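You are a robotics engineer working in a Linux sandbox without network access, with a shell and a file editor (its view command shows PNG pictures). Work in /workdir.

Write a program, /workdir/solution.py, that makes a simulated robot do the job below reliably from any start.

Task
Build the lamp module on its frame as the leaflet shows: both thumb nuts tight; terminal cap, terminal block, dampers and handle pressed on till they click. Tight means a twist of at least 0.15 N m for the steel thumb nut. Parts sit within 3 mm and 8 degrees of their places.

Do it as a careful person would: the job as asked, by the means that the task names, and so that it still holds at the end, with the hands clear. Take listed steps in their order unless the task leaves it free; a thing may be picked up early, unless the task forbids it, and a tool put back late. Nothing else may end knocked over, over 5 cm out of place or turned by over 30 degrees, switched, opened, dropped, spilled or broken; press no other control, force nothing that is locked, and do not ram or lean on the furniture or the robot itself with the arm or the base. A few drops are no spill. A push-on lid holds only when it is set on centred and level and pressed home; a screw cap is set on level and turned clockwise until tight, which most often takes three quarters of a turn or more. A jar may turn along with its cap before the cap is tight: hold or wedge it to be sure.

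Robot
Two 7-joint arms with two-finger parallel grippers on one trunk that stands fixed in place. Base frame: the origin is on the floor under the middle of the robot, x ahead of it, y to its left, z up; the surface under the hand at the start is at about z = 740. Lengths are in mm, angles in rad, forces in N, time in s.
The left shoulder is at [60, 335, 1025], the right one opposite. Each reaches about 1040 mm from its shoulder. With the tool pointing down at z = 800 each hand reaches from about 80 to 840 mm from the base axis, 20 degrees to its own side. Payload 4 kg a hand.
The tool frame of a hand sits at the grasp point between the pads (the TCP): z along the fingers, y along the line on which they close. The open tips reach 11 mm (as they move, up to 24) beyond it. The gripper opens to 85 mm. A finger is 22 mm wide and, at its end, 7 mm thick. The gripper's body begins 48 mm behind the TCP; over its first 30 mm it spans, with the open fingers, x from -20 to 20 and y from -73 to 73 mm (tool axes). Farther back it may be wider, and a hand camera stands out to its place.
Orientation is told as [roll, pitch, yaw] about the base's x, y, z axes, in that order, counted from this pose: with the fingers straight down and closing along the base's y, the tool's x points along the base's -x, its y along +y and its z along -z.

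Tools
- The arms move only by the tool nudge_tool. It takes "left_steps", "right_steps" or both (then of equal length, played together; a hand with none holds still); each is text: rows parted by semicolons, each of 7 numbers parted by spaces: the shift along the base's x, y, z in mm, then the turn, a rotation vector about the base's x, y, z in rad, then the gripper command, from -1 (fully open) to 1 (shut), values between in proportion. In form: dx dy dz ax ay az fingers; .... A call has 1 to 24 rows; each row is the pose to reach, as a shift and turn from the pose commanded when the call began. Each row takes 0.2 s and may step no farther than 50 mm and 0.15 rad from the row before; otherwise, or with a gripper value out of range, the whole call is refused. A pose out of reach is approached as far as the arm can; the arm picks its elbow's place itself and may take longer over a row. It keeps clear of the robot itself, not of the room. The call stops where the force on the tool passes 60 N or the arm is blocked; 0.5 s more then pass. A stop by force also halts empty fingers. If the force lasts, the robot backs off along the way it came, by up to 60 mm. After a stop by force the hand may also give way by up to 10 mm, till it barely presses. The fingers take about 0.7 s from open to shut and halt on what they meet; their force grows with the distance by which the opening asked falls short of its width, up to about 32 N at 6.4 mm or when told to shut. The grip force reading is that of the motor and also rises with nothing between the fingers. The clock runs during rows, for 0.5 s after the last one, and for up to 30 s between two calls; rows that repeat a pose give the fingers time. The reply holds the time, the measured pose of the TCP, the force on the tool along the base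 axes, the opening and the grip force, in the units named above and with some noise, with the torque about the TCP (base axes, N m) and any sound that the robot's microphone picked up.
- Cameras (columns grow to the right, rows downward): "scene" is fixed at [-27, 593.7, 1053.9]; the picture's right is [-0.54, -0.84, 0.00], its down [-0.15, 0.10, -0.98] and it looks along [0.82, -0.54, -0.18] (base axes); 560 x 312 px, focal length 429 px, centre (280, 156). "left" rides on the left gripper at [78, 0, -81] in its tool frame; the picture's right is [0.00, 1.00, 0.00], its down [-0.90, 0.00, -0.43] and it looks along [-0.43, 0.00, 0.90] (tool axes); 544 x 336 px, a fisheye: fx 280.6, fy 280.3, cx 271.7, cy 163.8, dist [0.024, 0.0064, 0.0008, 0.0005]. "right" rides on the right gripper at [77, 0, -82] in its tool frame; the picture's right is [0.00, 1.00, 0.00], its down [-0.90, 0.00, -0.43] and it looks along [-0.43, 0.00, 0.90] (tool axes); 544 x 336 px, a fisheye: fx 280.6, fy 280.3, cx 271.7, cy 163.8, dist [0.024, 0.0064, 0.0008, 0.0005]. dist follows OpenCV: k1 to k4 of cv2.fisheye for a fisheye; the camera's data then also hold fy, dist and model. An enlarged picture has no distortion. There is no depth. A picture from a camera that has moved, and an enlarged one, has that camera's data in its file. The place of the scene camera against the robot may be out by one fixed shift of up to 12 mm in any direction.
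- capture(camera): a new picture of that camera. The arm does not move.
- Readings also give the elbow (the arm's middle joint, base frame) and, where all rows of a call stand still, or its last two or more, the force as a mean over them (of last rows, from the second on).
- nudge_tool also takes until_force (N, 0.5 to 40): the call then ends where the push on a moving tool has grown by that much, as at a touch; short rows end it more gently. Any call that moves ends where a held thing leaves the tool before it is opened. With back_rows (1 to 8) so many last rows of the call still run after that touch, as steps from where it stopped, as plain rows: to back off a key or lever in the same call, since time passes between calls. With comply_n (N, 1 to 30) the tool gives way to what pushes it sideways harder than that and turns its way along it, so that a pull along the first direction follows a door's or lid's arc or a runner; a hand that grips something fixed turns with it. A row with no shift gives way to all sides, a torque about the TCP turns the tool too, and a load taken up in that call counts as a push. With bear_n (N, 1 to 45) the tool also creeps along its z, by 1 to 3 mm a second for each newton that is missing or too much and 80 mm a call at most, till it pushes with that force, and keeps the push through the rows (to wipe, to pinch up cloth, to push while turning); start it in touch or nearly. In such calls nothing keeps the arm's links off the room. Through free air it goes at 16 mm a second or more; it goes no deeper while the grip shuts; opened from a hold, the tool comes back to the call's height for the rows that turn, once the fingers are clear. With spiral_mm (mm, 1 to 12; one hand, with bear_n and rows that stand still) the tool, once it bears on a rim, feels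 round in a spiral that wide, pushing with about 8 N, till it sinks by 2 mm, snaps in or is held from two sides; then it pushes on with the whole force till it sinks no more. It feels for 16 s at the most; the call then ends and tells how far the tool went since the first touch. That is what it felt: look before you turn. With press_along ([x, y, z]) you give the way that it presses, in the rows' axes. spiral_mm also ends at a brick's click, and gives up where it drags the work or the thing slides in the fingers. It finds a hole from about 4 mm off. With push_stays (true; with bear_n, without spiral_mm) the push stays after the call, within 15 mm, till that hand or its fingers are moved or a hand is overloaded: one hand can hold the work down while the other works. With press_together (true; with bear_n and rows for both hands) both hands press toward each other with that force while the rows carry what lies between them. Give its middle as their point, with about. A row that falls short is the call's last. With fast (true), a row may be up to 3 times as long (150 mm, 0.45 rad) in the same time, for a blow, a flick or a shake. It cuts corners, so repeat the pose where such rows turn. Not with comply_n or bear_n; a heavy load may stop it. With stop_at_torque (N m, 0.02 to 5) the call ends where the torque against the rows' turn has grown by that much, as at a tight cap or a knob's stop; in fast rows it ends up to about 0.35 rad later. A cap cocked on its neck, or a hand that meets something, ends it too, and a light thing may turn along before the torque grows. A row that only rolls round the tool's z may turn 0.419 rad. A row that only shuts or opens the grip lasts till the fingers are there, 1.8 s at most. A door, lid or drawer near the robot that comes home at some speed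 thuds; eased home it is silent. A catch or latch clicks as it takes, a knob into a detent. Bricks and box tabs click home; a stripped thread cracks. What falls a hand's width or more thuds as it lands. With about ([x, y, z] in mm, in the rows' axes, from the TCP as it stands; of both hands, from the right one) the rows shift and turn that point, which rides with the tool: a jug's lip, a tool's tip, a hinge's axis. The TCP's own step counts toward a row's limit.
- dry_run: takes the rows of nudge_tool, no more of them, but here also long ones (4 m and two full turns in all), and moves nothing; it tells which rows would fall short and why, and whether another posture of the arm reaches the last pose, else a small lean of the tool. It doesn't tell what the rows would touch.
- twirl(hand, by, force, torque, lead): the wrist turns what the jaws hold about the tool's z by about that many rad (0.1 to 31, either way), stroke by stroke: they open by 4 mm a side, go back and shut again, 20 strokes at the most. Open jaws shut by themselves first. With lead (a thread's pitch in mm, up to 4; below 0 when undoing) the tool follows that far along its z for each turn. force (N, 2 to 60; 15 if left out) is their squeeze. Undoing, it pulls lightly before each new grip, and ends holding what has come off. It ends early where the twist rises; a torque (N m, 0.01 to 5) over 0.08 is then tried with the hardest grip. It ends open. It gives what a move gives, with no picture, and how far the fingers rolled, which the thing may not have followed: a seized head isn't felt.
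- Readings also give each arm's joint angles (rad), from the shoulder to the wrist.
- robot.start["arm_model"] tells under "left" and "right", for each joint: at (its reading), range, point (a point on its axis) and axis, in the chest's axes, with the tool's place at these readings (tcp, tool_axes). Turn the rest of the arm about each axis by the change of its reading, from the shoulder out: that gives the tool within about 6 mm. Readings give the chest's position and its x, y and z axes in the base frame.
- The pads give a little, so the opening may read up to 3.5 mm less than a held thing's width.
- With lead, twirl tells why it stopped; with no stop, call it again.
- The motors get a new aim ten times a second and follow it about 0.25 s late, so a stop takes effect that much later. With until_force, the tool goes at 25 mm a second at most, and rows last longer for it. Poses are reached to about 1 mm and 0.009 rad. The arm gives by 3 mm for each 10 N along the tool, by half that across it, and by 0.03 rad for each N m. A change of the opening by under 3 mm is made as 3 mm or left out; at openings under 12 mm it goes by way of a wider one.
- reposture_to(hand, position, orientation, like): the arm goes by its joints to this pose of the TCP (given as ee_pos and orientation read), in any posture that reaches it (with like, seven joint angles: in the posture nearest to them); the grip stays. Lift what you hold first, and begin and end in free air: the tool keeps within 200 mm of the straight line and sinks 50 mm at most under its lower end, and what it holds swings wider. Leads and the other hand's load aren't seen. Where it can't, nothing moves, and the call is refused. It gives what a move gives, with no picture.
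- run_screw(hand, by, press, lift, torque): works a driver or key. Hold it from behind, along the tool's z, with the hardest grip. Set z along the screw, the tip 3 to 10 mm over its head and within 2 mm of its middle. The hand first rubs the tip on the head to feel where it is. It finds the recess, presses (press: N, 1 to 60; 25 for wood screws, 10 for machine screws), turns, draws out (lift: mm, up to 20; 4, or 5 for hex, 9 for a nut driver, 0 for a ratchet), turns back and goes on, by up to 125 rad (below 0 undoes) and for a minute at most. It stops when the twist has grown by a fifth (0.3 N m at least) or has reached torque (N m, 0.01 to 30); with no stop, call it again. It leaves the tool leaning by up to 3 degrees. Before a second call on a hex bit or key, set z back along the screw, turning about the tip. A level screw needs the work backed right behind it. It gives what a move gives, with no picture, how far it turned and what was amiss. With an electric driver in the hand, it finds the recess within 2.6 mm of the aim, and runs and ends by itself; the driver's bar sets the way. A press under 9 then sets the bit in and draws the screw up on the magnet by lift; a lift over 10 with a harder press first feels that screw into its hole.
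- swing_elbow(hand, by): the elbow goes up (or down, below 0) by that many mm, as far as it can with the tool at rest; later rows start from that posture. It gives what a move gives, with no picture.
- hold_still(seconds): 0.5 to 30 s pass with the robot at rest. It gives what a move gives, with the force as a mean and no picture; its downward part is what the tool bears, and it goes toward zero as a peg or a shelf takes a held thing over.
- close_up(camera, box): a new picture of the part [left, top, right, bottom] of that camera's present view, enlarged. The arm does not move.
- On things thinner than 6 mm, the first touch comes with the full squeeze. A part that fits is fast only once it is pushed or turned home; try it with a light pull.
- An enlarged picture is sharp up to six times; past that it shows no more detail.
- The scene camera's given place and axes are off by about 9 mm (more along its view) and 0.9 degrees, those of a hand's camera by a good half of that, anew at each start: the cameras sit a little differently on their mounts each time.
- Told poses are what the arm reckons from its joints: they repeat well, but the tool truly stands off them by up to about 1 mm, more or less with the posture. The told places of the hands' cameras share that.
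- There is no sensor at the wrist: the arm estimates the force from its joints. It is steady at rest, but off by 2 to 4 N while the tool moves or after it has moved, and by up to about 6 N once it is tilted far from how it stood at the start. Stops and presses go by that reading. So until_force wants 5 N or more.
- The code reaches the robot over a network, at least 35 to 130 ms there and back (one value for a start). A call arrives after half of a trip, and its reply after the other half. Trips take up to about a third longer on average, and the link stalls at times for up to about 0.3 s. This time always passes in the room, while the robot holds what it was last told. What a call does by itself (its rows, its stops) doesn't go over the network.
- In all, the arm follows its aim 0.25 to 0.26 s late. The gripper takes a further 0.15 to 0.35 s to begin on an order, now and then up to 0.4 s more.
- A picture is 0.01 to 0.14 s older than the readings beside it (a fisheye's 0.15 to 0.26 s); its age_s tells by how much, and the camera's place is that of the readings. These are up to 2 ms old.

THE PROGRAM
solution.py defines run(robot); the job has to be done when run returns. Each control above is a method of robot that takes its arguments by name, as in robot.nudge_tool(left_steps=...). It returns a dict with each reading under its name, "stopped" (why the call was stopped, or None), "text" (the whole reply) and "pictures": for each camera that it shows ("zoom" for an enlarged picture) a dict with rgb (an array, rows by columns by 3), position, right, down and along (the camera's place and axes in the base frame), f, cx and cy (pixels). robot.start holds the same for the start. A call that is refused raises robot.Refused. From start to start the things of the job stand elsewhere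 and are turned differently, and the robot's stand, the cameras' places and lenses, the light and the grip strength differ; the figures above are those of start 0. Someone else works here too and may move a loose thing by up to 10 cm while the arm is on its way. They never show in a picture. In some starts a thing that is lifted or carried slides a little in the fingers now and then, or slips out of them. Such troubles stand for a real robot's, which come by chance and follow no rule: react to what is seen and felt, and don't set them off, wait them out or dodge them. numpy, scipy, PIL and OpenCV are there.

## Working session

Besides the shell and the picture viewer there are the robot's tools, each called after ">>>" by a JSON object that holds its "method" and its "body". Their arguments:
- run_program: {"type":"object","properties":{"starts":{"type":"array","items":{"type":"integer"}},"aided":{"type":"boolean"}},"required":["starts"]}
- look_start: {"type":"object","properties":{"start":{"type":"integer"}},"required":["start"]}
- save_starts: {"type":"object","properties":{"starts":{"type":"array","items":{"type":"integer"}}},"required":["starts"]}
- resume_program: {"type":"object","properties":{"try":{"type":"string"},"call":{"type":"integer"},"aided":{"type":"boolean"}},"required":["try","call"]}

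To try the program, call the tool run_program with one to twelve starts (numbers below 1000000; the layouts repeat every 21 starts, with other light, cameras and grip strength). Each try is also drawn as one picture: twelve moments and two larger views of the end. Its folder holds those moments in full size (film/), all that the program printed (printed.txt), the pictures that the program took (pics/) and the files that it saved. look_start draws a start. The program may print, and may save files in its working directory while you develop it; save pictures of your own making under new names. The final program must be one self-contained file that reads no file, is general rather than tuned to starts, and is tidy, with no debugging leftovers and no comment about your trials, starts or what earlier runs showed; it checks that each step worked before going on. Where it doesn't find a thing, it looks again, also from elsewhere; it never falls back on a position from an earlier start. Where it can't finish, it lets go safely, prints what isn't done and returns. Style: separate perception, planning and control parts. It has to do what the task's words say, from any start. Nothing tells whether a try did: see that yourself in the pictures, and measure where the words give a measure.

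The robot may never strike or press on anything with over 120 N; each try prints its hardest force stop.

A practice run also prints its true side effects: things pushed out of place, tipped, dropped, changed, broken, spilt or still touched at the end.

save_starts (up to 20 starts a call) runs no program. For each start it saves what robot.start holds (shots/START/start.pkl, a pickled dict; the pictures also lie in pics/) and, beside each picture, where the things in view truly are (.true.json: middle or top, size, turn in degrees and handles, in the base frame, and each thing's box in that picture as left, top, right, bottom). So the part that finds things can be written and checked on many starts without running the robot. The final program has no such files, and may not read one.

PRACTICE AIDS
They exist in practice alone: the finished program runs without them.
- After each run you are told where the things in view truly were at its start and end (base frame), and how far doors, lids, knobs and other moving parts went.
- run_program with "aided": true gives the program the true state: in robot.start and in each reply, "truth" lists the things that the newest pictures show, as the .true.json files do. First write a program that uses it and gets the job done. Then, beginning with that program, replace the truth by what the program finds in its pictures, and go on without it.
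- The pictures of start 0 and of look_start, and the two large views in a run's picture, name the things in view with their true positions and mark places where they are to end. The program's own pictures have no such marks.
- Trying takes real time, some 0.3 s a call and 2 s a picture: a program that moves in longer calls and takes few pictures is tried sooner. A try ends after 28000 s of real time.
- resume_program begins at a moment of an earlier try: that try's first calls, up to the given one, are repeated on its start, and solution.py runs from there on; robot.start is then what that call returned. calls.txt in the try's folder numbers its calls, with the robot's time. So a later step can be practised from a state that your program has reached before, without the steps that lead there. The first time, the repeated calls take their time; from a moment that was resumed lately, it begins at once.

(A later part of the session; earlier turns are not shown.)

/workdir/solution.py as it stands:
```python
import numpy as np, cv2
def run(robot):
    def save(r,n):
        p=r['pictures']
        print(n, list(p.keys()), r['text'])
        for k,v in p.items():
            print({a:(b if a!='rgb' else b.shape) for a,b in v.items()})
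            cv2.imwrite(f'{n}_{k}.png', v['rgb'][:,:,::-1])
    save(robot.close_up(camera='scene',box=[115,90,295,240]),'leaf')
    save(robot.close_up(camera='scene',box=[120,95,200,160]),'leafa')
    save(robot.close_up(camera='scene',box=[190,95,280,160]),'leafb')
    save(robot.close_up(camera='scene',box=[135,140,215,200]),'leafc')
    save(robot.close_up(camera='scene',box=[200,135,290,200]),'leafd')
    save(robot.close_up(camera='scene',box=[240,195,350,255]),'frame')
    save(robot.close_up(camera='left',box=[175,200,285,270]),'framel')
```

View /tmp/m.png

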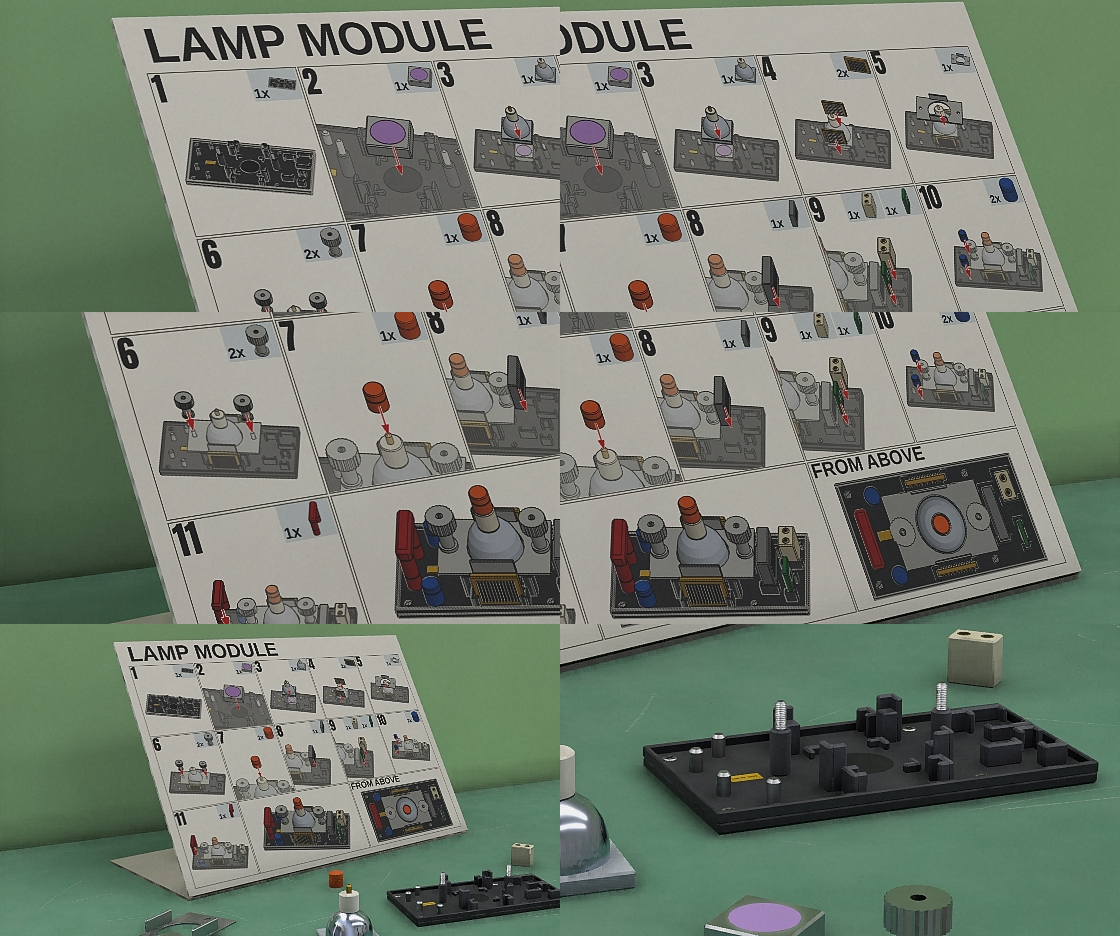

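```bash
mkdir -p /workdir/dev && cd /workdir && cat > dev/explib.py <<'E'
import numpy as np, cv2, pickle, time
from scipy.spatial.transform import Rotation as Rot
R0=np.diag([-1.,1.,-1.])
def Rz(a): return Rot.from_rotvec([0,0,a]).as_matrix()
def Ry(a): return Rot.from_rotvec([0,a,0]).as_matrix()
def Rx(a): return Rot.from_rotvec([a,0,0]).as_matrix()
class Arm:
    def __init__(s,robot,hand):
        s.r=robot; s.h=hand; s.g=-1; s.upd(robot.start)
    def upd(s,r):
        s.last=r
        if s.h+'_ee_pos' in r:
            s.p=np.array(r[s.h+'_ee_pos'],float)
            s.R=Rot.from_euler('xyz',r[s.h+'_orientation']).as_matrix()
        return r
    def rows(s,rows,**kw):
        t=';'.join(' '.join('%.4f'%v for v in r) for r in rows)
        return s.upd(s.r.nudge_tool(**{s.h+'_steps':t},**kw))
    def go(s,p,R=None,g=None,step=40,**kw):
        if R is None: R=s.R
        if g is not None: s.g=g
        while True:
            d=np.array(p,float)-s.p; w=Rot.from_matrix(R@s.R.T).as_rotvec()
            n=max(1,int(np.ceil(max(np.linalg.norm(d)/step,np.linalg.norm(w)/0.14))))
            m=min(n,23)
            rows=[list(d*(i+1)/n)+list(w*(i+1)/n)+[s.g] for i in range(m)]
            rows.append(rows[-1])
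            r=s.rows(rows,**kw)
            if m==n or r['stopped']: return r
    def cam(s):
        Rt=s.R@R0
        return s.p+Rt@np.array([78,0,-81.]), Rt@np.array([[0,1,0],[-.903,0,-.43],[-.43,0,.903]]).T
    def zoom(s,P,z):
        c,Rc=s.cam(); q=Rc.T@(np.array(P)-c)
        r=np.hypot(q[0],q[1]); th=np.arctan2(r,q[2]); td=th*(1+.024*th**2+.0064*th**4)
        u=271.7+280.6*td*q[0]/max(r,1e-9); v=163.8+280.3*td*q[1]/max(r,1e-9)
        h=272/z
        box=[max(0,u-h),max(0,v-h),min(544,u+h),min(336,v+h)]
        return s.r.close_up(camera=s.h,box=[int(round(b)) for b in box])
    def lookpose(s,P,dist,R):
        Rt=R@R0
        c=np.array(P)-dist*(Rt@np.array([-.43,0,.903]))
        return c-Rt@np.array([78,0,-81.])
def save(r,n):
    for k,v in r['pictures'].items():
        cv2.imwrite(f'{n}_{k}.png', v['rgb'][:,:,::-1])
        pickle.dump(v,open(f'{n}_{k}.pkl','wb'))
E
cat > dev/e1.py <<'E'
def run(robot):
    L=Arm(robot,'left')
    t=time.time()
    R=Ry(-0.45)
    r=L.go([760,90,960],R); print(r['text'],r['pictures'].keys(),time.time()-t); save(r,'a')
    save(robot.capture(camera='left'),'b')
    k=0
    for y in (20,90,160):
        for x in (130,200,270,340):
            save(robot.close_up(camera='left',box=[x,y,x+85,y+85]),'z%02d'%k); k+=1
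E
cat dev/explib.py dev/e1.py > solution.py
```

```text
(no output)
```

>>> {"method": "run_program", "body": {"starts": [0]}}

```text
start 0: the program ran to its end; ended at 5 s after 14 calls; force stops 0; side effects: none; picture: runs/003_start0/film.png
truly, at the start (base frame, mm): lamp frame middle [716.0, 60.0, 759.0], turned -100.0 degrees; front glass middle [589.0, 195.0, 745.0], turned -60.0 degrees; vent screen middle [732.0, -183.0, 762.0], turned 7.0 degrees; vent screen middle [736.0, -218.0, 762.0], turned 7.0 degrees; reflector lamp middle [688.0, 227.0, 768.0], turned -103.0 degrees; clamp plate middle [792.0, 352.0, 747.0], turned -57.0 degrees; air duct middle [740.0, -255.0, 764.0], turned 7.0 degrees; hour counter card middle [745.0, -292.0, 762.0], turned 7.0 degrees; steel thumb nut middle [536.0, 168.0, 755.0], turned -117.0 degrees; blue damper middle [576.0, -90.0, 748.0], turned -83.0 degrees; steel thumb nut middle [712.0, 386.0, 755.0], turned -94.0 degrees; blue damper middle [633.0, -126.0, 748.0], turned -124.0 degrees; terminal cap middle [845.0, 163.0, 748.0], turned -98.0 degrees; terminal block middle [803.0, -67.0, 752.0], turned -56.0 degrees; lamp handle middle [557.0, -155.0, 759.0], turned -73.0 degrees; slotted parts holder middle [738.0, -238.0, 748.0], turned -83.0 degrees
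truly, at the end (base frame, mm): lamp frame middle [716.0, 60.0, 759.0], turned -100.0 degrees; front glass middle [589.0, 195.0, 745.0], turned -60.0 degrees; vent screen middle [732.0, -183.0, 762.0], turned 7.0 degrees; vent screen middle [736.0, -218.0, 762.0], turned 7.0 degrees; reflector lamp middle [688.0, 227.0, 768.0], turned -103.0 degrees; clamp plate middle [792.0, 352.0, 747.0], turned -57.0 degrees; air duct middle [740.0, -255.0, 764.0], turned 7.0 degrees; hour counter card middle [745.0, -292.0, 762.0], turned 7.0 degrees; steel thumb nut middle [536.0, 168.0, 755.0], turned -117.0 degrees; blue damper middle [576.0, -90.0, 748.0], turned -83.0 degrees; steel thumb nut middle [712.0, 386.0, 755.0], turned -94.0 degrees; blue damper middle [633.0, -126.0, 748.0], turned -124.0 degrees; terminal cap middle [845.0, 163.0, 748.0], turned -98.0 degrees; terminal block middle [803.0, -67.0, 752.0], turned -56.0 degrees; lamp handle middle [557.0, -155.0, 759.0], turned -73.0 degrees; lamp module leaflet middle [1012.0, 130.0, 873.0], turned -79.0 degrees
t: 2.6
left_ee_pos: [760.1, 90.3, 959.4]
left_orientation: [0.0, -0.442, 0.002]
left_ft_force: [-1.3, -0.6, 1.3]
left_ft_torque: [0.27, 0.06, 0.1]
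left_finger_gap: 85.2
left_grip_force: 0.0
left_joint angles: [0.222, 0.871, -0.438, 0.956, 0.62, 1.018, 2.45]
left_elbow: [373.0, 265.1, 1298.0]
right_ee_pos: [495.9, -304.2, 1051.5]
right_orientation: [0.0, -0.002, -0.002]
right_ft_force: [-0.6, -0.7, -0.5]
right_ft_torque: [0.1, -0.09, 0.01]
right_finger_gap: 85.2
right_grip_force: 0.1
right_joint angles: [-0.644, 0.557, -1.185, 1.44, 0.515, 1.484, 2.609]
right_elbow: [227.9, -467.9, 1385.0]
left joints allow a turn about the tool's z of: [0.698, -6.283]
chest position: [-0.0, 0.1, 1024.8]
chest axes: [[1.0, 0.0, 0.0], [0.0, 1.0, 0.0], [0.0, 0.0, 1.0]] dict_keys([]) 1.4138548374176025
```

```bash
cd /workdir/runs/003_start0; cat > /workdir/dev/mont.py <<'E'
import cv2,numpy as np,sys
out,cols,scale=sys.argv[1],int(sys.argv[2]),float(sys.argv[3])
ims=[cv2.imread(f) for f in sys.argv[4:]]
ims=[cv2.resize(i,None,fx=scale,fy=scale,interpolation=cv2.INTER_AREA if scale<1 else cv2.INTER_CUBIC) for i in ims]
h=max(i.shape[0] for i in ims);w=max(i.shape[1] for i in ims)
rows=(len(ims)+cols-1)//cols
M=np.zeros((rows*h,cols*w,3),np.uint8)
for k,i in enumerate(ims):
    M[k//cols*h:k//cols*h+i.shape[0],k%cols*w:k%cols*w+i.shape[1]]=i
    cv2.putText(M,sys.argv[4+k].split('/')[-1][:-4],(k%cols*w+3,k//cols*h+12),0,0.42,(0,255,255),1)
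cv2.imwrite(out,M)
E
python3 ../../dev/mont.py /tmp/m.png 4 0.75 z*_zoom.png
```

```text
(no output)
```

View /tmp/m.png

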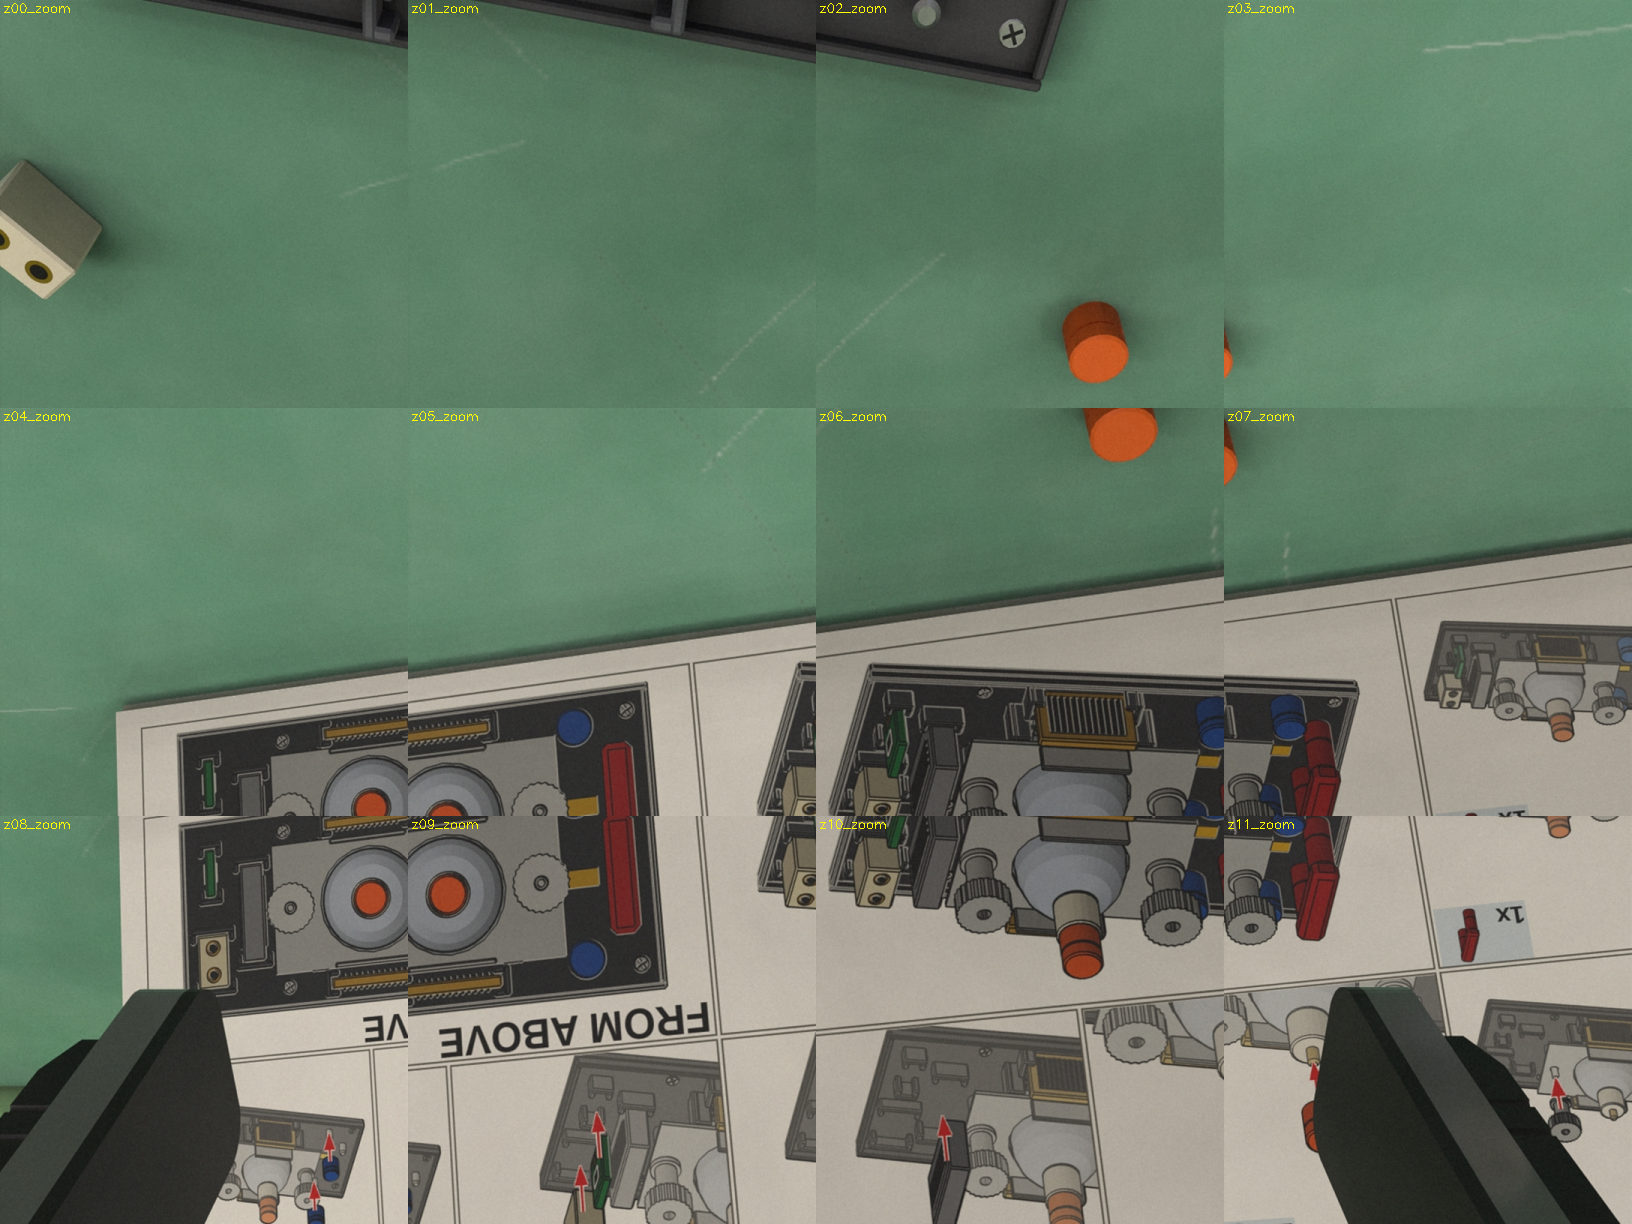

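View /workdir/runs/003_start0/b_left.png

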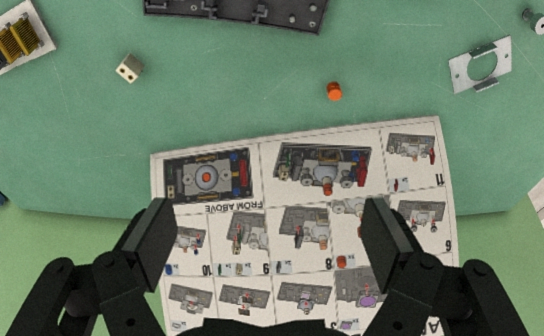

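```bash
cd /workdir && cat > dev/e2.py <<'E'
def run(robot):
    L=Arm(robot,'left'); Rr=Arm(robot,'right')
    R=Rz(0.19)@Ry(-1.0)
    r=L.go([720,80,1010],R); print(r['text'])
    save(robot.capture(camera='left'),'b')
    k=0
    for y in (30,110):
        for x in (165,235,305):
            save(robot.close_up(camera='left',box=[x,y,x+80,y+80]),'z%02d'%k); k+=1
    r=L.go([720,80,1090],R)
    save(robot.capture(camera='left'),'c')
    for y in (30,110):
        for x in (165,235,305):
            save(robot.close_up(camera='left',box=[x,y,x+80,y+80]),'z%02d'%k); k+=1
    F=np.array([716,60,750.])
    L.go([600,100,950],np.eye(3))
    for i,(yaw,pit) in enumerate([(0,0),(0,0.44),(0.8,0),(1.57,0),(2.4,0),(3.0,0)]):
        R=Rz(yaw)@Ry(pit)
        L.go(L.lookpose(F,220,R)+R@np.array([25,0,0]),R)
        print(L.last['text'])
        save(robot.capture(camera='left'),'f%d'%i)
        for j,dy in enumerate((-55,0,55)):
            save(L.zoom(F+np.array([dy*0.174,dy*0.985,0]),4),'f%d_%d'%(i,j))
E
cat dev/explib.py dev/e2.py > solution.py
```

```text
(no output)
```

>>> {"method": "run_program", "body": {"starts": [0]}}

```text
start 0: the program ran to its end; ended at 23 s after 47 calls; force stops 0; side effects: none; picture: runs/004_start0/film.png
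truly, at the start (base frame, mm): lamp frame middle [716.0, 60.0, 759.0], turned -100.0 degrees; front glass middle [589.0, 195.0, 745.0], turned -60.0 degrees; vent screen middle [732.0, -183.0, 762.0], turned 7.0 degrees; vent screen middle [736.0, -218.0, 762.0], turned 7.0 degrees; reflector lamp middle [688.0, 227.0, 768.0], turned -103.0 degrees; clamp plate middle [792.0, 352.0, 747.0], turned -57.0 degrees; air duct middle [740.0, -255.0, 764.0], turned 7.0 degrees; hour counter card middle [745.0, -292.0, 762.0], turned 7.0 degrees; steel thumb nut middle [536.0, 168.0, 755.0], turned -117.0 degrees; blue damper middle [576.0, -90.0, 748.0], turned -83.0 degrees; steel thumb nut middle [712.0, 386.0, 755.0], turned -94.0 degrees; blue damper middle [633.0, -126.0, 748.0], turned -124.0 degrees; terminal cap middle [845.0, 163.0, 748.0], turned -98.0 degrees; terminal block middle [803.0, -67.0, 752.0], turned -56.0 degrees; lamp handle middle [557.0, -155.0, 759.0], turned -73.0 degrees; slotted parts holder middle [738.0, -238.0, 748.0], turned -83.0 degrees
truly, at the end (base frame, mm): lamp frame middle [716.0, 60.0, 759.0], turned -100.0 degrees; front glass middle [589.0, 195.0, 745.0], turned -60.0 degrees; vent screen middle [732.0, -183.0, 762.0], turned 7.0 degrees; vent screen middle [736.0, -218.0, 762.0], turned 7.0 degrees; reflector lamp middle [688.0, 227.0, 768.0], turned -103.0 degrees; clamp plate middle [792.0, 352.0, 747.0], turned -57.0 degrees; air duct middle [740.0, -255.0, 764.0], turned 7.0 degrees; hour counter card middle [745.0, -292.0, 762.0], turned 7.0 degrees; steel thumb nut middle [536.0, 168.0, 755.0], turned -117.0 degrees; blue damper middle [576.0, -90.0, 748.0], turned -83.0 degrees; steel thumb nut middle [712.0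, 386.0, 755.0], turned -94.0 degrees; blue damper middle [633.0, -126.0, 748.0], turned -124.0 degrees; terminal cap middle [845.0, 163.0, 748.0], turned -98.0 degrees; terminal block middle [803.0, -67.0, 752.0], turned -56.0 degrees; lamp handle middle [557.0, -155.0, 759.0], turned -73.0 degrees; lamp module leaflet middle [1012.0, 130.0, 873.0], turned -79.0 degrees
 2.609]
right_elbow: [227.9, -467.9, 1385.0]
left joints allow a turn about the tool's z of: [1.047, -5.061]
chest position: [-0.0, 0.1, 1024.8]
chest axes: [[1.0, 0.0, 0.0], [0.0, 1.0, 0.0], [0.0, 0.0, 1.0]]
t: 17.6
left_ee_pos: [715.9, 68.2, 867.8]
left_orientation: [0.0, -0.004, 1.574]
left_ft_force: [-0.2, -0.2, 1.8]
left_ft_torque: [0.18, 0.19, -0.17]
left_finger_gap: 85.2
left_grip_force: 0.0
left_joint angles: [0.34, 1.211, -0.257, 0.365, 0.243, 1.578, 1.138]
left_elbow: [432.9, 204.1, 1174.2]
right_ee_pos: [495.9, -304.1, 1051.5]
right_orientation: [0.0, -0.002, -0.002]
right_ft_force: [-0.1, 0.5, -1.1]
right_ft_torque: [-0.04, 0.04, 0.0]
right_finger_gap: 85.2
right_grip_force: 0.1
right_joint angles: [-0.644, 0.557, -1.185, 1.44, 0.515, 1.484, 2.609]
right_elbow: [227.9, -467.9, 1385.0]
left joints allow a turn about the tool's z of: [1.92, -4.363]
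chest position: [-0.0, 0.1, 1024.8]
chest axes: [[1.0, 0.0, 0.0], [0.0, 1.0, 0.0], [0.0, 0.0, 1.0]]
t: 20.2
left_ee_pos: [709.9, 66.3, 867.5]
left_orientation: [-0.002, 0.002, 2.403]
left_ft_force: [-1.0, -0.9, 1.6]
left_ft_torque: [0.14, -0.07, 0.05]
left_finger_gap: 85.2
left_grip_force: 0.0
left_joint angles: [0.353, 1.171, -0.161, 0.447, 0.15, 1.525, 0.316]
left_elbow: [425.0, 200.9, 1190.0]
right_ee_pos: [495.9, -304.1, 1051.4]
right_orientation: [0.0, -0.002, -0.002]
right_ft_force: [-0.1, 0.5, -1.1]
right_ft_torque: [-0.04, 0.03, -0.01]
right_finger_gap: 85.2
right_grip_force: 0.1
right_joint angles: [-0.644, 0.557, -1.185, 1.44, 0.515, 1.484, 2.609]
right_elbow: [227.9, -467.9, 1385.0]
left joints allow a turn about the tool's z of: [2.793, -3.491]
chest position: [-0.0, 0.1, 1024.8]
chest axes: [[1.0, 0.0, 0.0], [0.0, 1.0, 0.0], [0.0, 0.0, 1.0]]
t: 22.7
left_ee_pos: [708.0, 60.7, 867.3]
left_orientation: [0.0, 0.002, 2.999]
left_ft_force: [-1.6, 0.1, 1.8]
left_ft_torque: [0.0, -0.11, 0.04]
left_finger_gap: 85.2
left_grip_force: 0.0
left_joint angles: [0.377, 1.173, -0.086, 0.436, 0.079, 1.532, -0.269]
left_elbow: [423.0, 192.9, 1188.0]
right_ee_pos: [495.9, -304.1, 1051.5]
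right_orientation: [0.0, -0.002, -0.002]
right_ft_force: [-0.1, 0.5, -1.1]
right_ft_torque: [-0.03, 0.01, 0.0]
right_finger_gap: 85.2
right_grip_force: 0.0
right_joint angles: [-0.644, 0.557, -1.185, 1.44, 0.515, 1.484, 2.609]
right_elbow: [227.9, -467.9, 1385.0]
left joints allow a turn about the tool's z of: [3.491, -2.793]
chest position: [-0.0, 0.1, 1024.8]
chest axes: [[1.0, 0.0, 0.0], [0.0, 1.0, 0.0], [0.0, 0.0, 1.0]]
```

```bash
cd /workdir/runs/004_start0; python3 - <<'E'
import cv2,numpy as np
rows=[]
for ks in ([11,10,9],[8,7,6],[5,4,3]):
    rows.append(np.hstack([cv2.imread('z%02d_zoom.png'%k)[::-1,::-1] for k in ks]))
cv2.imwrite('/tmp/m.png',np.vstack(rows))
E
python3 ../../dev/mont.py /tmp/m2.png 3 1 f0_?_zoom.png f1_?_zoom.png
```

```text
(no output)
```

View /tmp/m.png

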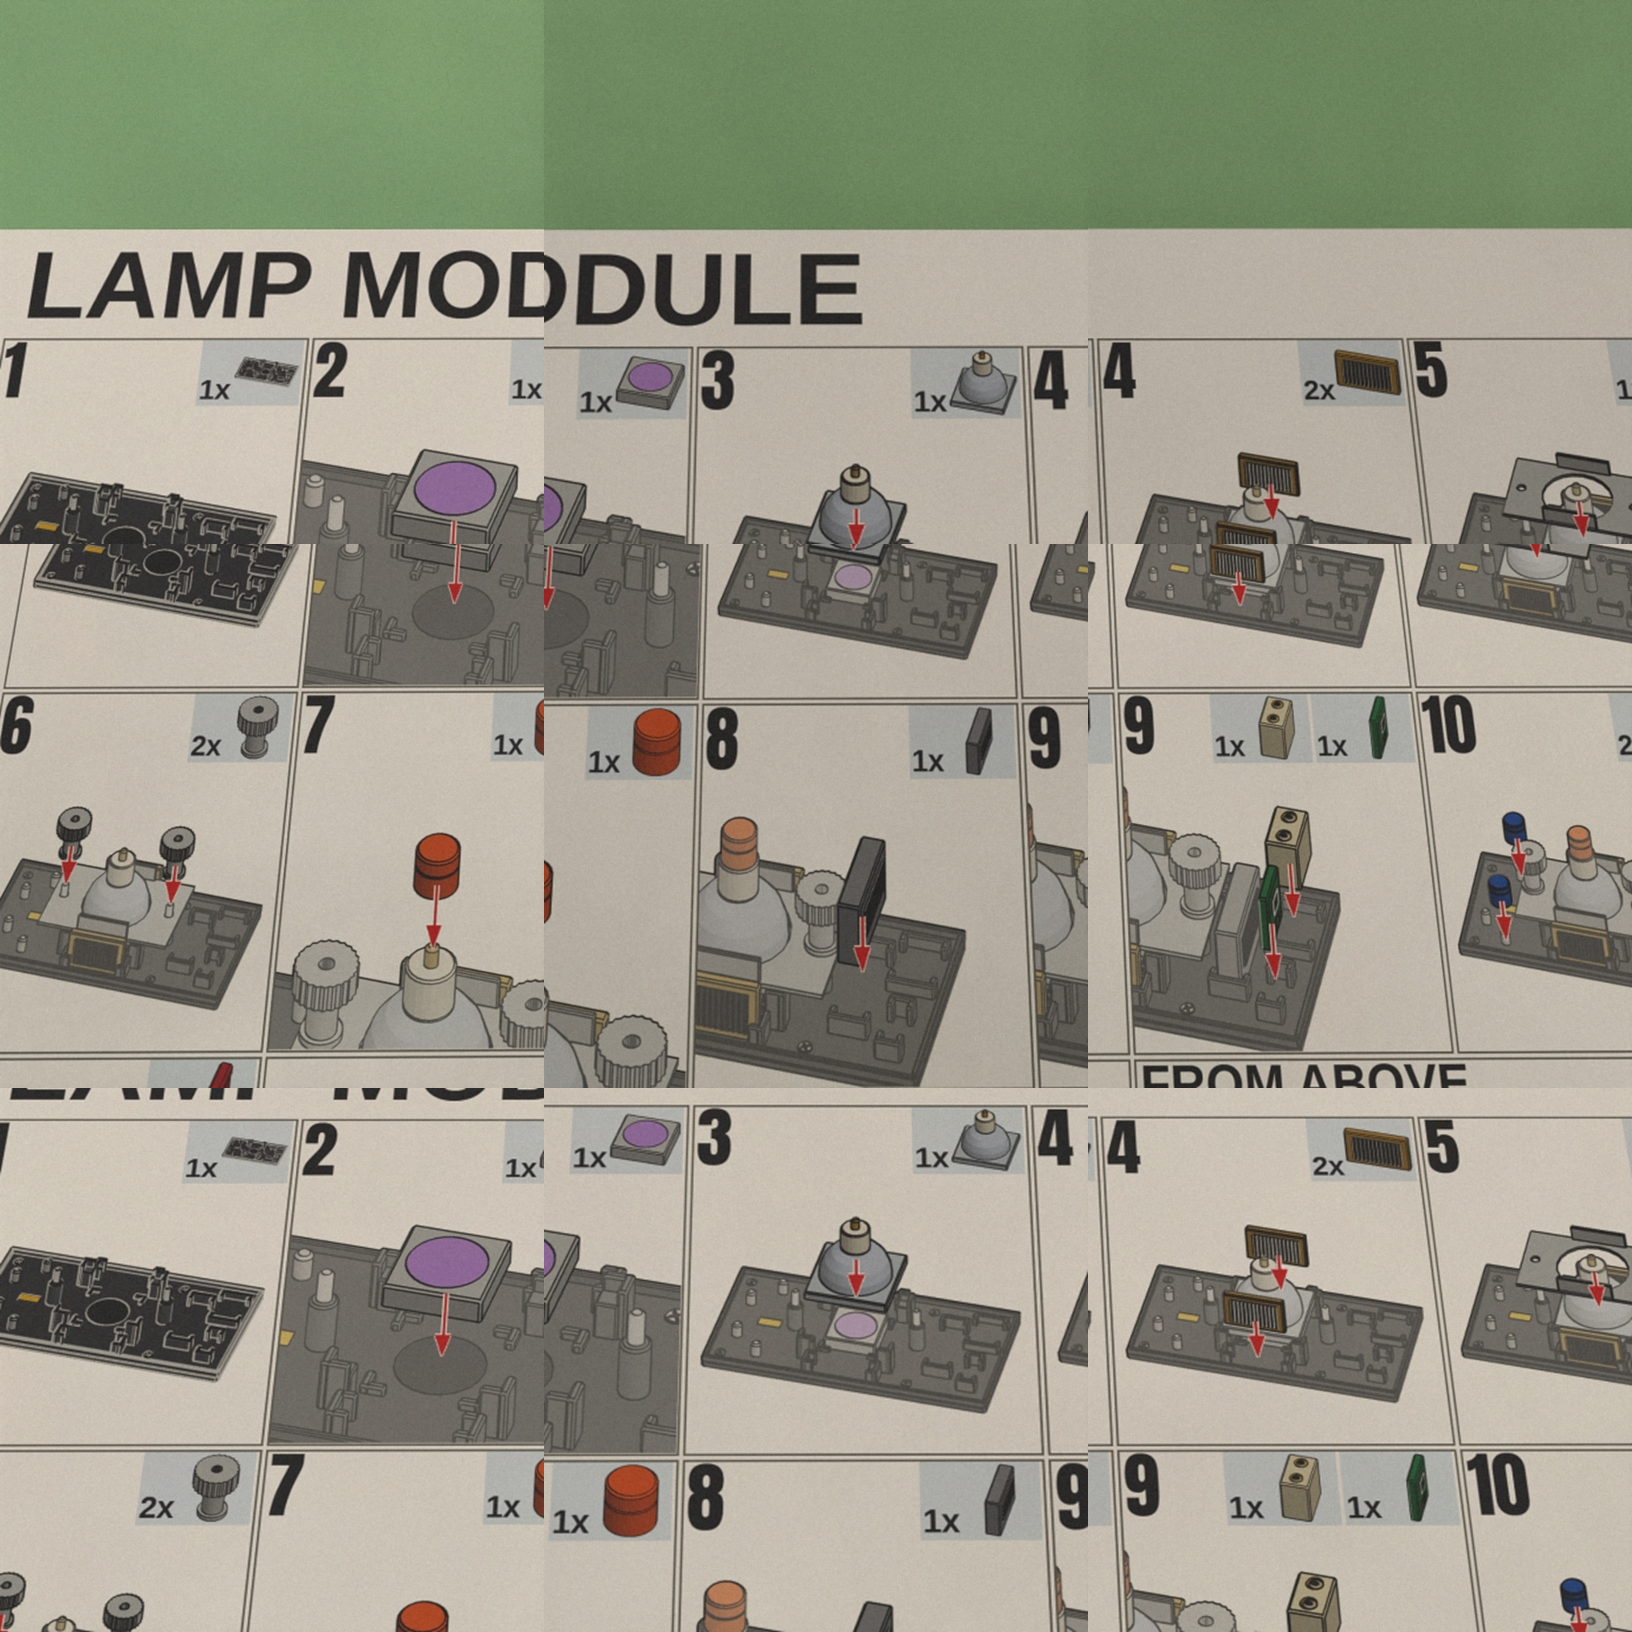

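View /tmp/m2.png

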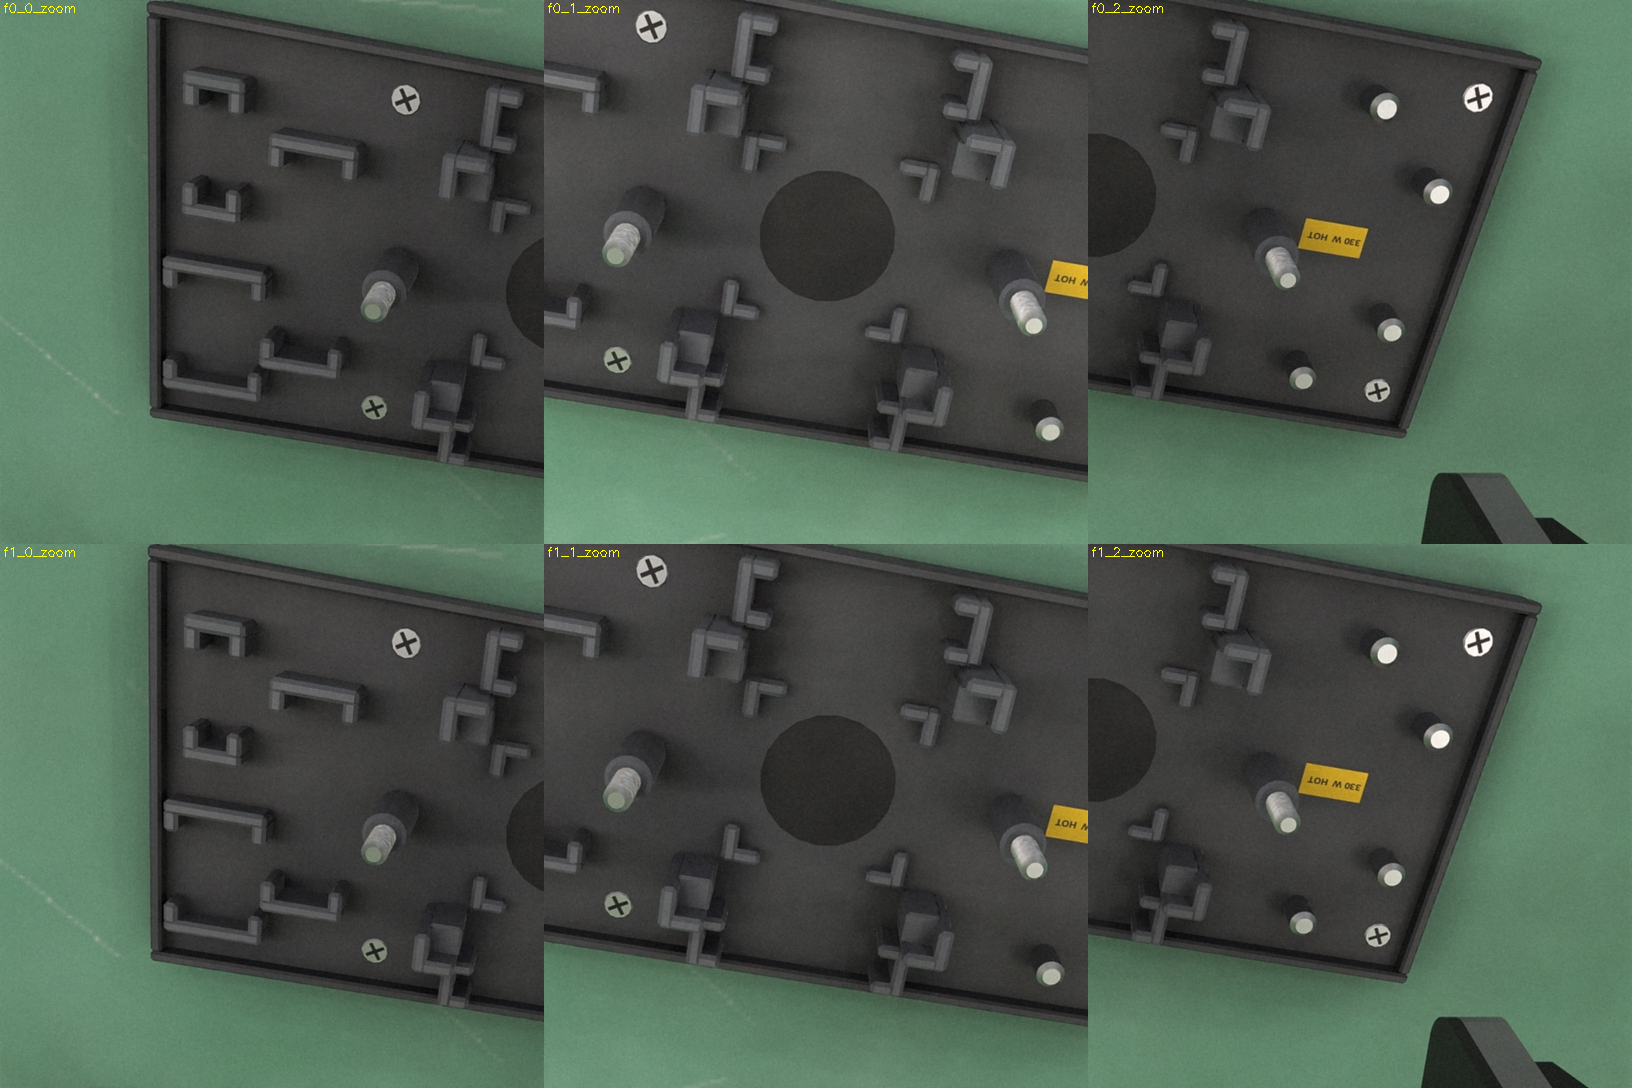

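```bash
cd /workdir; grep -E "^t:|left_ee_pos|left_orient|left_joint|short|reach|stop" runs/004_start0/printed.txt | head -30; cat > /tmp/a.py <<'E'
import json,glob,pickle,numpy as np
st=pickle.load(open('shots/0/start.pkl','rb'))
for h in ('left','right'):
    m=st['arm_model'][h];P=np.array(m['point']);print(np.linalg.norm(P[3]-P[1]),np.linalg.norm(P[5]-P[3]),np.linalg.norm(np.array(m['tcp'])-P[5]))
allt={}
for s in range(20):
    th={}
    for c in ['scene','left','right']:
        d=json.load(open(f'shots/{s}/pics/000_{c}.true.json'))
        for t in d['things']:
            th[(t['name'],tuple(t['centre']))]=t
    for t in th.values(): allt.setdefault(t['name'],[]).append(t['centre']+[t['yaw'],s,t['foot_top_z'][0]])
for n,v in allt.items():
    v=np.array(v)
    dl=np.hypot(v[:,0]-60,v[:,1]-335);dr=np.hypot(v[:,0]-60,v[:,1]+335)
    print(n,len(v),v.min(0),v.max(0),'L',dl.min().round(),dl.max().round(),'R',dr.min().round(),dr.max().round())
for x,y,z,a,s,_ in allt['lamp frame']:
    u=np.array([np.cos(np.radians(a)),np.sin(np.radians(a))]);c=np.array([x,y])
    print(s,x,y,a,[(int(np.linalg.norm(c+k*u-[60,335])),int(np.linalg.norm(c+k*u-[60,-335]))) for k in (-75,-38,0,38,75)])
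E
python3 /tmp/a.py
```

```text
t: 2.5
left_ee_pos: [719.7, 80.1, 1009.8]
left_orientation: [-0.003, -0.997, 0.194]
left_joint angles: [0.782, 0.639, 0.236, 1.574, 1.283, 0.56, 1.292]
t: 10.7
left_ee_pos: [724.2, 59.9, 867.2]
left_orientation: [0.002, 0.002, -0.004]
left_joint angles: [0.367, 1.318, -0.367, 0.126, 0.358, 1.709, 2.733]
t: 12.4
left_ee_pos: [724.5, 59.9, 867.4]
left_orientation: [0.002, 0.002, -0.002]
left_joint angles: [0.368, 1.325, -0.367, 0.11, 0.36, 1.716, 2.735]
left hand out of reach, approached as far as the arm can: row 1 (row 1: joint 4 at its end (1 is at the shoulder); short by 13.0 mm and 0.105 rad)
t: 15.0
left_ee_pos: [722.0, 66.3, 867.7]
left_orientation: [0.0, 0.005, 0.797]
left_joint angles: [0.34, 1.264, -0.328, 0.251, 0.307, 1.641, 1.923]
t: 17.6
left_ee_pos: [715.9, 68.2, 867.8]
left_orientation: [0.0, -0.004, 1.574]
left_joint angles: [0.34, 1.211, -0.257, 0.365, 0.243, 1.578, 1.138]
t: 20.2
left_ee_pos: [709.9, 66.3, 867.5]
left_orientation: [-0.002, 0.002, 2.403]
left_joint angles: [0.353, 1.171, -0.161, 0.447, 0.15, 1.525, 0.316]
t: 22.7
left_ee_pos: [708.0, 60.7, 867.3]
left_orientation: [0.0, 0.002, 2.999]
left_joint angles: [0.377, 1.173, -0.086, 0.436, 0.079, 1.532, -0.269]
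420.8320924074113 314.4518087084252 309.50016155084637
420.8463021104023 314.4095418399384 309.5002100160838
lamp frame 20 [ 658.   19.  759. -122.    0.  740.] [745.  73. 759. -59.  19. 740.] L 668.0 739.0 R 699.0 797.0
front glass 20 [ 536.   78.  745. -120.    0.  740.] [664. 231. 745. -55.  19. 740.] L 505.0 619.0 R 652.0 806.0
vent screen 40 [ 732. -218.  762.  -25.    0.  748.] [798. -83. 762.  24.  19. 748.] L 812.0 904.0 R 686.0 755.0
reflector lamp 20 [ 605.   84.  768. -108.    0.  740.] [829. 229. 768. -77.  19. 740.] L 600.0 803.0 R 687.0 894.0
clamp plate 20 [ 702.  191.  747. -116.    0.  740.] [824. 368. 747. -57.  19. 740.] L 642.0 764.0 R 830.0 1009.0
air duct 20 [ 740. -255.  764.  -25.    0.  748.] [ 781. -156.  764.   24.   19.  748.] L 846.0 924.0 R 685.0 735.0
hour counter card 20 [ 737. -292.  762.  -25.    0.  748.] [ 797. -192.  762.   24.   19.  748.] L 864.0 953.0 R 679.0 745.0
steel thumb nut 40 [ 529.  153.  755. -127.    0.  740.] [748. 386. 755. -53.  19. 740.] L 471.0 688.0 R 693.0 979.0
blue damper 40 [ 522. -198.  748. -127.    0.  740.] [681.  20. 748. -57.  19. 740.] L 572.0 799.0 R 528.0 665.0
terminal cap 20 [ 689.  103.  748. -127.    0.  740.] [858. 265. 748. -70.  19. 740.] L 643.0 827.0 R 805.0 955.0
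terminal block 20 [ 552. -136.  752. -127.    0.  740.] [803.  -4. 752. -53.  19. 740.] L 601.0 848.0 R 541.0 794.0
lamp handle 20 [ 537. -264.  759. -122.    0.  740.] [665. -88. 759. -54.  19. 740.] L 650.0 849.0 R 509.0 614.0
slotted parts holder 16 [ 738. -238.  748. -115.    0.  740.] [ 775. -138.  748.  -66.   19.  740.] L 837.0 912.0 R 685.0 732.0
0 716.0 60.0 -100.0 [(698, 816), (703, 791), (711, 765), (720, 741), (731, 718)]
1 693.0 31.0 -62.0 [(643, 737), (671, 733), (702, 731), (733, 730), (763, 732)]
2 729.0 22.0 -98.0 [(720, 804), (728, 781), (738, 758), (750, 736), (763, 716)]
3 682.0 59.0 -102.0 [(669, 790), (673, 763), (680, 736), (689, 710), (699, 685)]
4 725.0 68.0 -72.0 [(670, 798), (692, 787), (716, 777), (741, 769), (766, 763)]
5 666.0 55.0 -118.0 [(675, 786), (670, 754), (667, 720), (666, 687), (667, 656)]
6 707.0 63.0 -63.0 [(646, 769), (673, 763), (701, 759), (731, 757), (760, 757)]
7 699.0 52.0 -122.0 [(713, 814), (705, 781), (698, 747), (694, 713), (692, 680)]
8 741.0 73.0 -114.0 [(737, 856), (732, 825), (729, 793), (728, 763), (729, 733)]
9 680.0 39.0 -63.0 [(629, 733), (657, 727), (687, 724), (717, 722), (747, 722)]
10 668.0 26.0 -114.0 [(682, 769), (681, 738), (682, 707), (685, 676), (689, 647)]
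11 663.0 42.0 -86.0 [(636, 749), (652, 729), (670, 711), (690, 694), (710, 679)]
12 677.0 60.0 -111.0 [(675, 794), (674, 763), (675, 732), (678, 702), (683, 673)]
13 745.0 73.0 -116.0 [(743, 861), (737, 829), (733, 797), (731, 765), (730, 735)]
14 693.0 60.0 -68.0 [(638, 762), (663, 753), (690, 746), (717, 740), (745, 736)]
15 728.0 59.0 -59.0 [(664, 778), (692, 776), (722, 775), (753, 776), (784, 779)]
16 714.0 26.0 -121.0 [(734, 812), (728, 780), (723, 747), (720, 714), (719, 683)]
17 679.0 19.0 -99.0 [(675, 762), (684, 737), (694, 713), (707, 689), (721, 668)]
18 658.0 27.0 -74.0 [(623, 722), (647, 709), (672, 699), (699, 690), (726, 683)]
19 688.0 50.0 -109.0 [(686, 795), (687, 766), (689, 736), (694, 707), (700, 680)]
```

```bash
cd /workdir
cat > dev/e3.py <<'E'
import json
SH={'left':np.array([60,335,1025.]),'right':np.array([60,-335,1025.])}
def look(A,P,dist,yaw,pit=0,off=20):
    u=np.array(P)-SH[A.h];u[2]=0;u/=np.linalg.norm(u)
    for lean in np.arange(0,0.9,0.03):
        R=Rot.from_rotvec(np.cross(u,[0,0,1])*lean).as_matrix()@Rz(yaw)@Ry(pit)
        p=A.lookpose(P,dist,R)+R@np.array([off,0,0])
        if np.linalg.norm(p+R@np.array([0,0,309.5])-SH[A.h])<722: break
    if p[2]<835: print('low',P,yaw,p); return look(A,P,dist+15,yaw,pit,off)
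    r=A.go(p,R)
    if 'short' in r['text'] or r['stopped']: print(r['text'])
def run(robot):
    L=Arm(robot,'left'); Q=Arm(robot,'right')
    T=robot.start['truth']
    print(T)
    def get(n): return [np.array(t['centre']) for t in T if t['name']==n]
    F=get('lamp frame')[0]; F[2]=748; a=np.radians([t['yaw'] for t in T if t['name']=='lamp frame'][0]); u=np.array([np.cos(a),np.sin(a),0])
    Q.go([400,-400,1000])
    for i,(yaw,pit,d) in enumerate([(0,0,230),(0,-0.4,230),(0.8,-0.3,230),(1.57,-0.4,230),(1.57,0.3,200),(2.4,0,200),(3.14,0.43,200),(3.14,0,260),(4.0,0,200),(4.7,0,220)]):
        look(L,F,d,yaw,pit)
        for j,dy in enumerate((-55,0,55)):
            save(L.zoom(F+u*dy,4),'f%d_%d'%(i,j))
    for n,z,d in (('front glass',5,200),('reflector lamp',3.5,220),('clamp plate',3,200),('steel thumb nut',6,200),('terminal cap',6,200)):
        P=get(n)[0]
        yaws=[4.7,3.14,1.57,0] if n in('front glass','clamp plate','terminal cap') else [0,1.57,3.14,4.7]
        for yaw in yaws:
            if abs(L.p[2]<900): L.go(L.p+[-20,0,30])
            look(L,P,d,yaw,-0.35 if yaw<2 else 0)
            save(L.zoom(P,z),n.split()[-1]+'_%d'%round(yaw/1.57))
    L.go([400,400,1000],np.eye(3))
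    for k,(n,z,d) in enumerate((('blue damper',6,200),('lamp handle',4.5,200),('terminal block',6,200),('vent screen',5,200),('air duct',5,200),('hour counter card',5,200))):
        P=get(n)[0]
        yaws=[0,1.57,3.14,4.7][::1 if k%2==0 else -1]
        for yaw in yaws:
            look(Q,P,d,-yaw,-0.35 if yaw<2 else 0)
            save(Q.zoom(P,z),n.split()[-1]+'_%d'%round(yaw/1.57))
E
cat dev/explib.py dev/e3.py > solution.py
```

```text
(no output)
```

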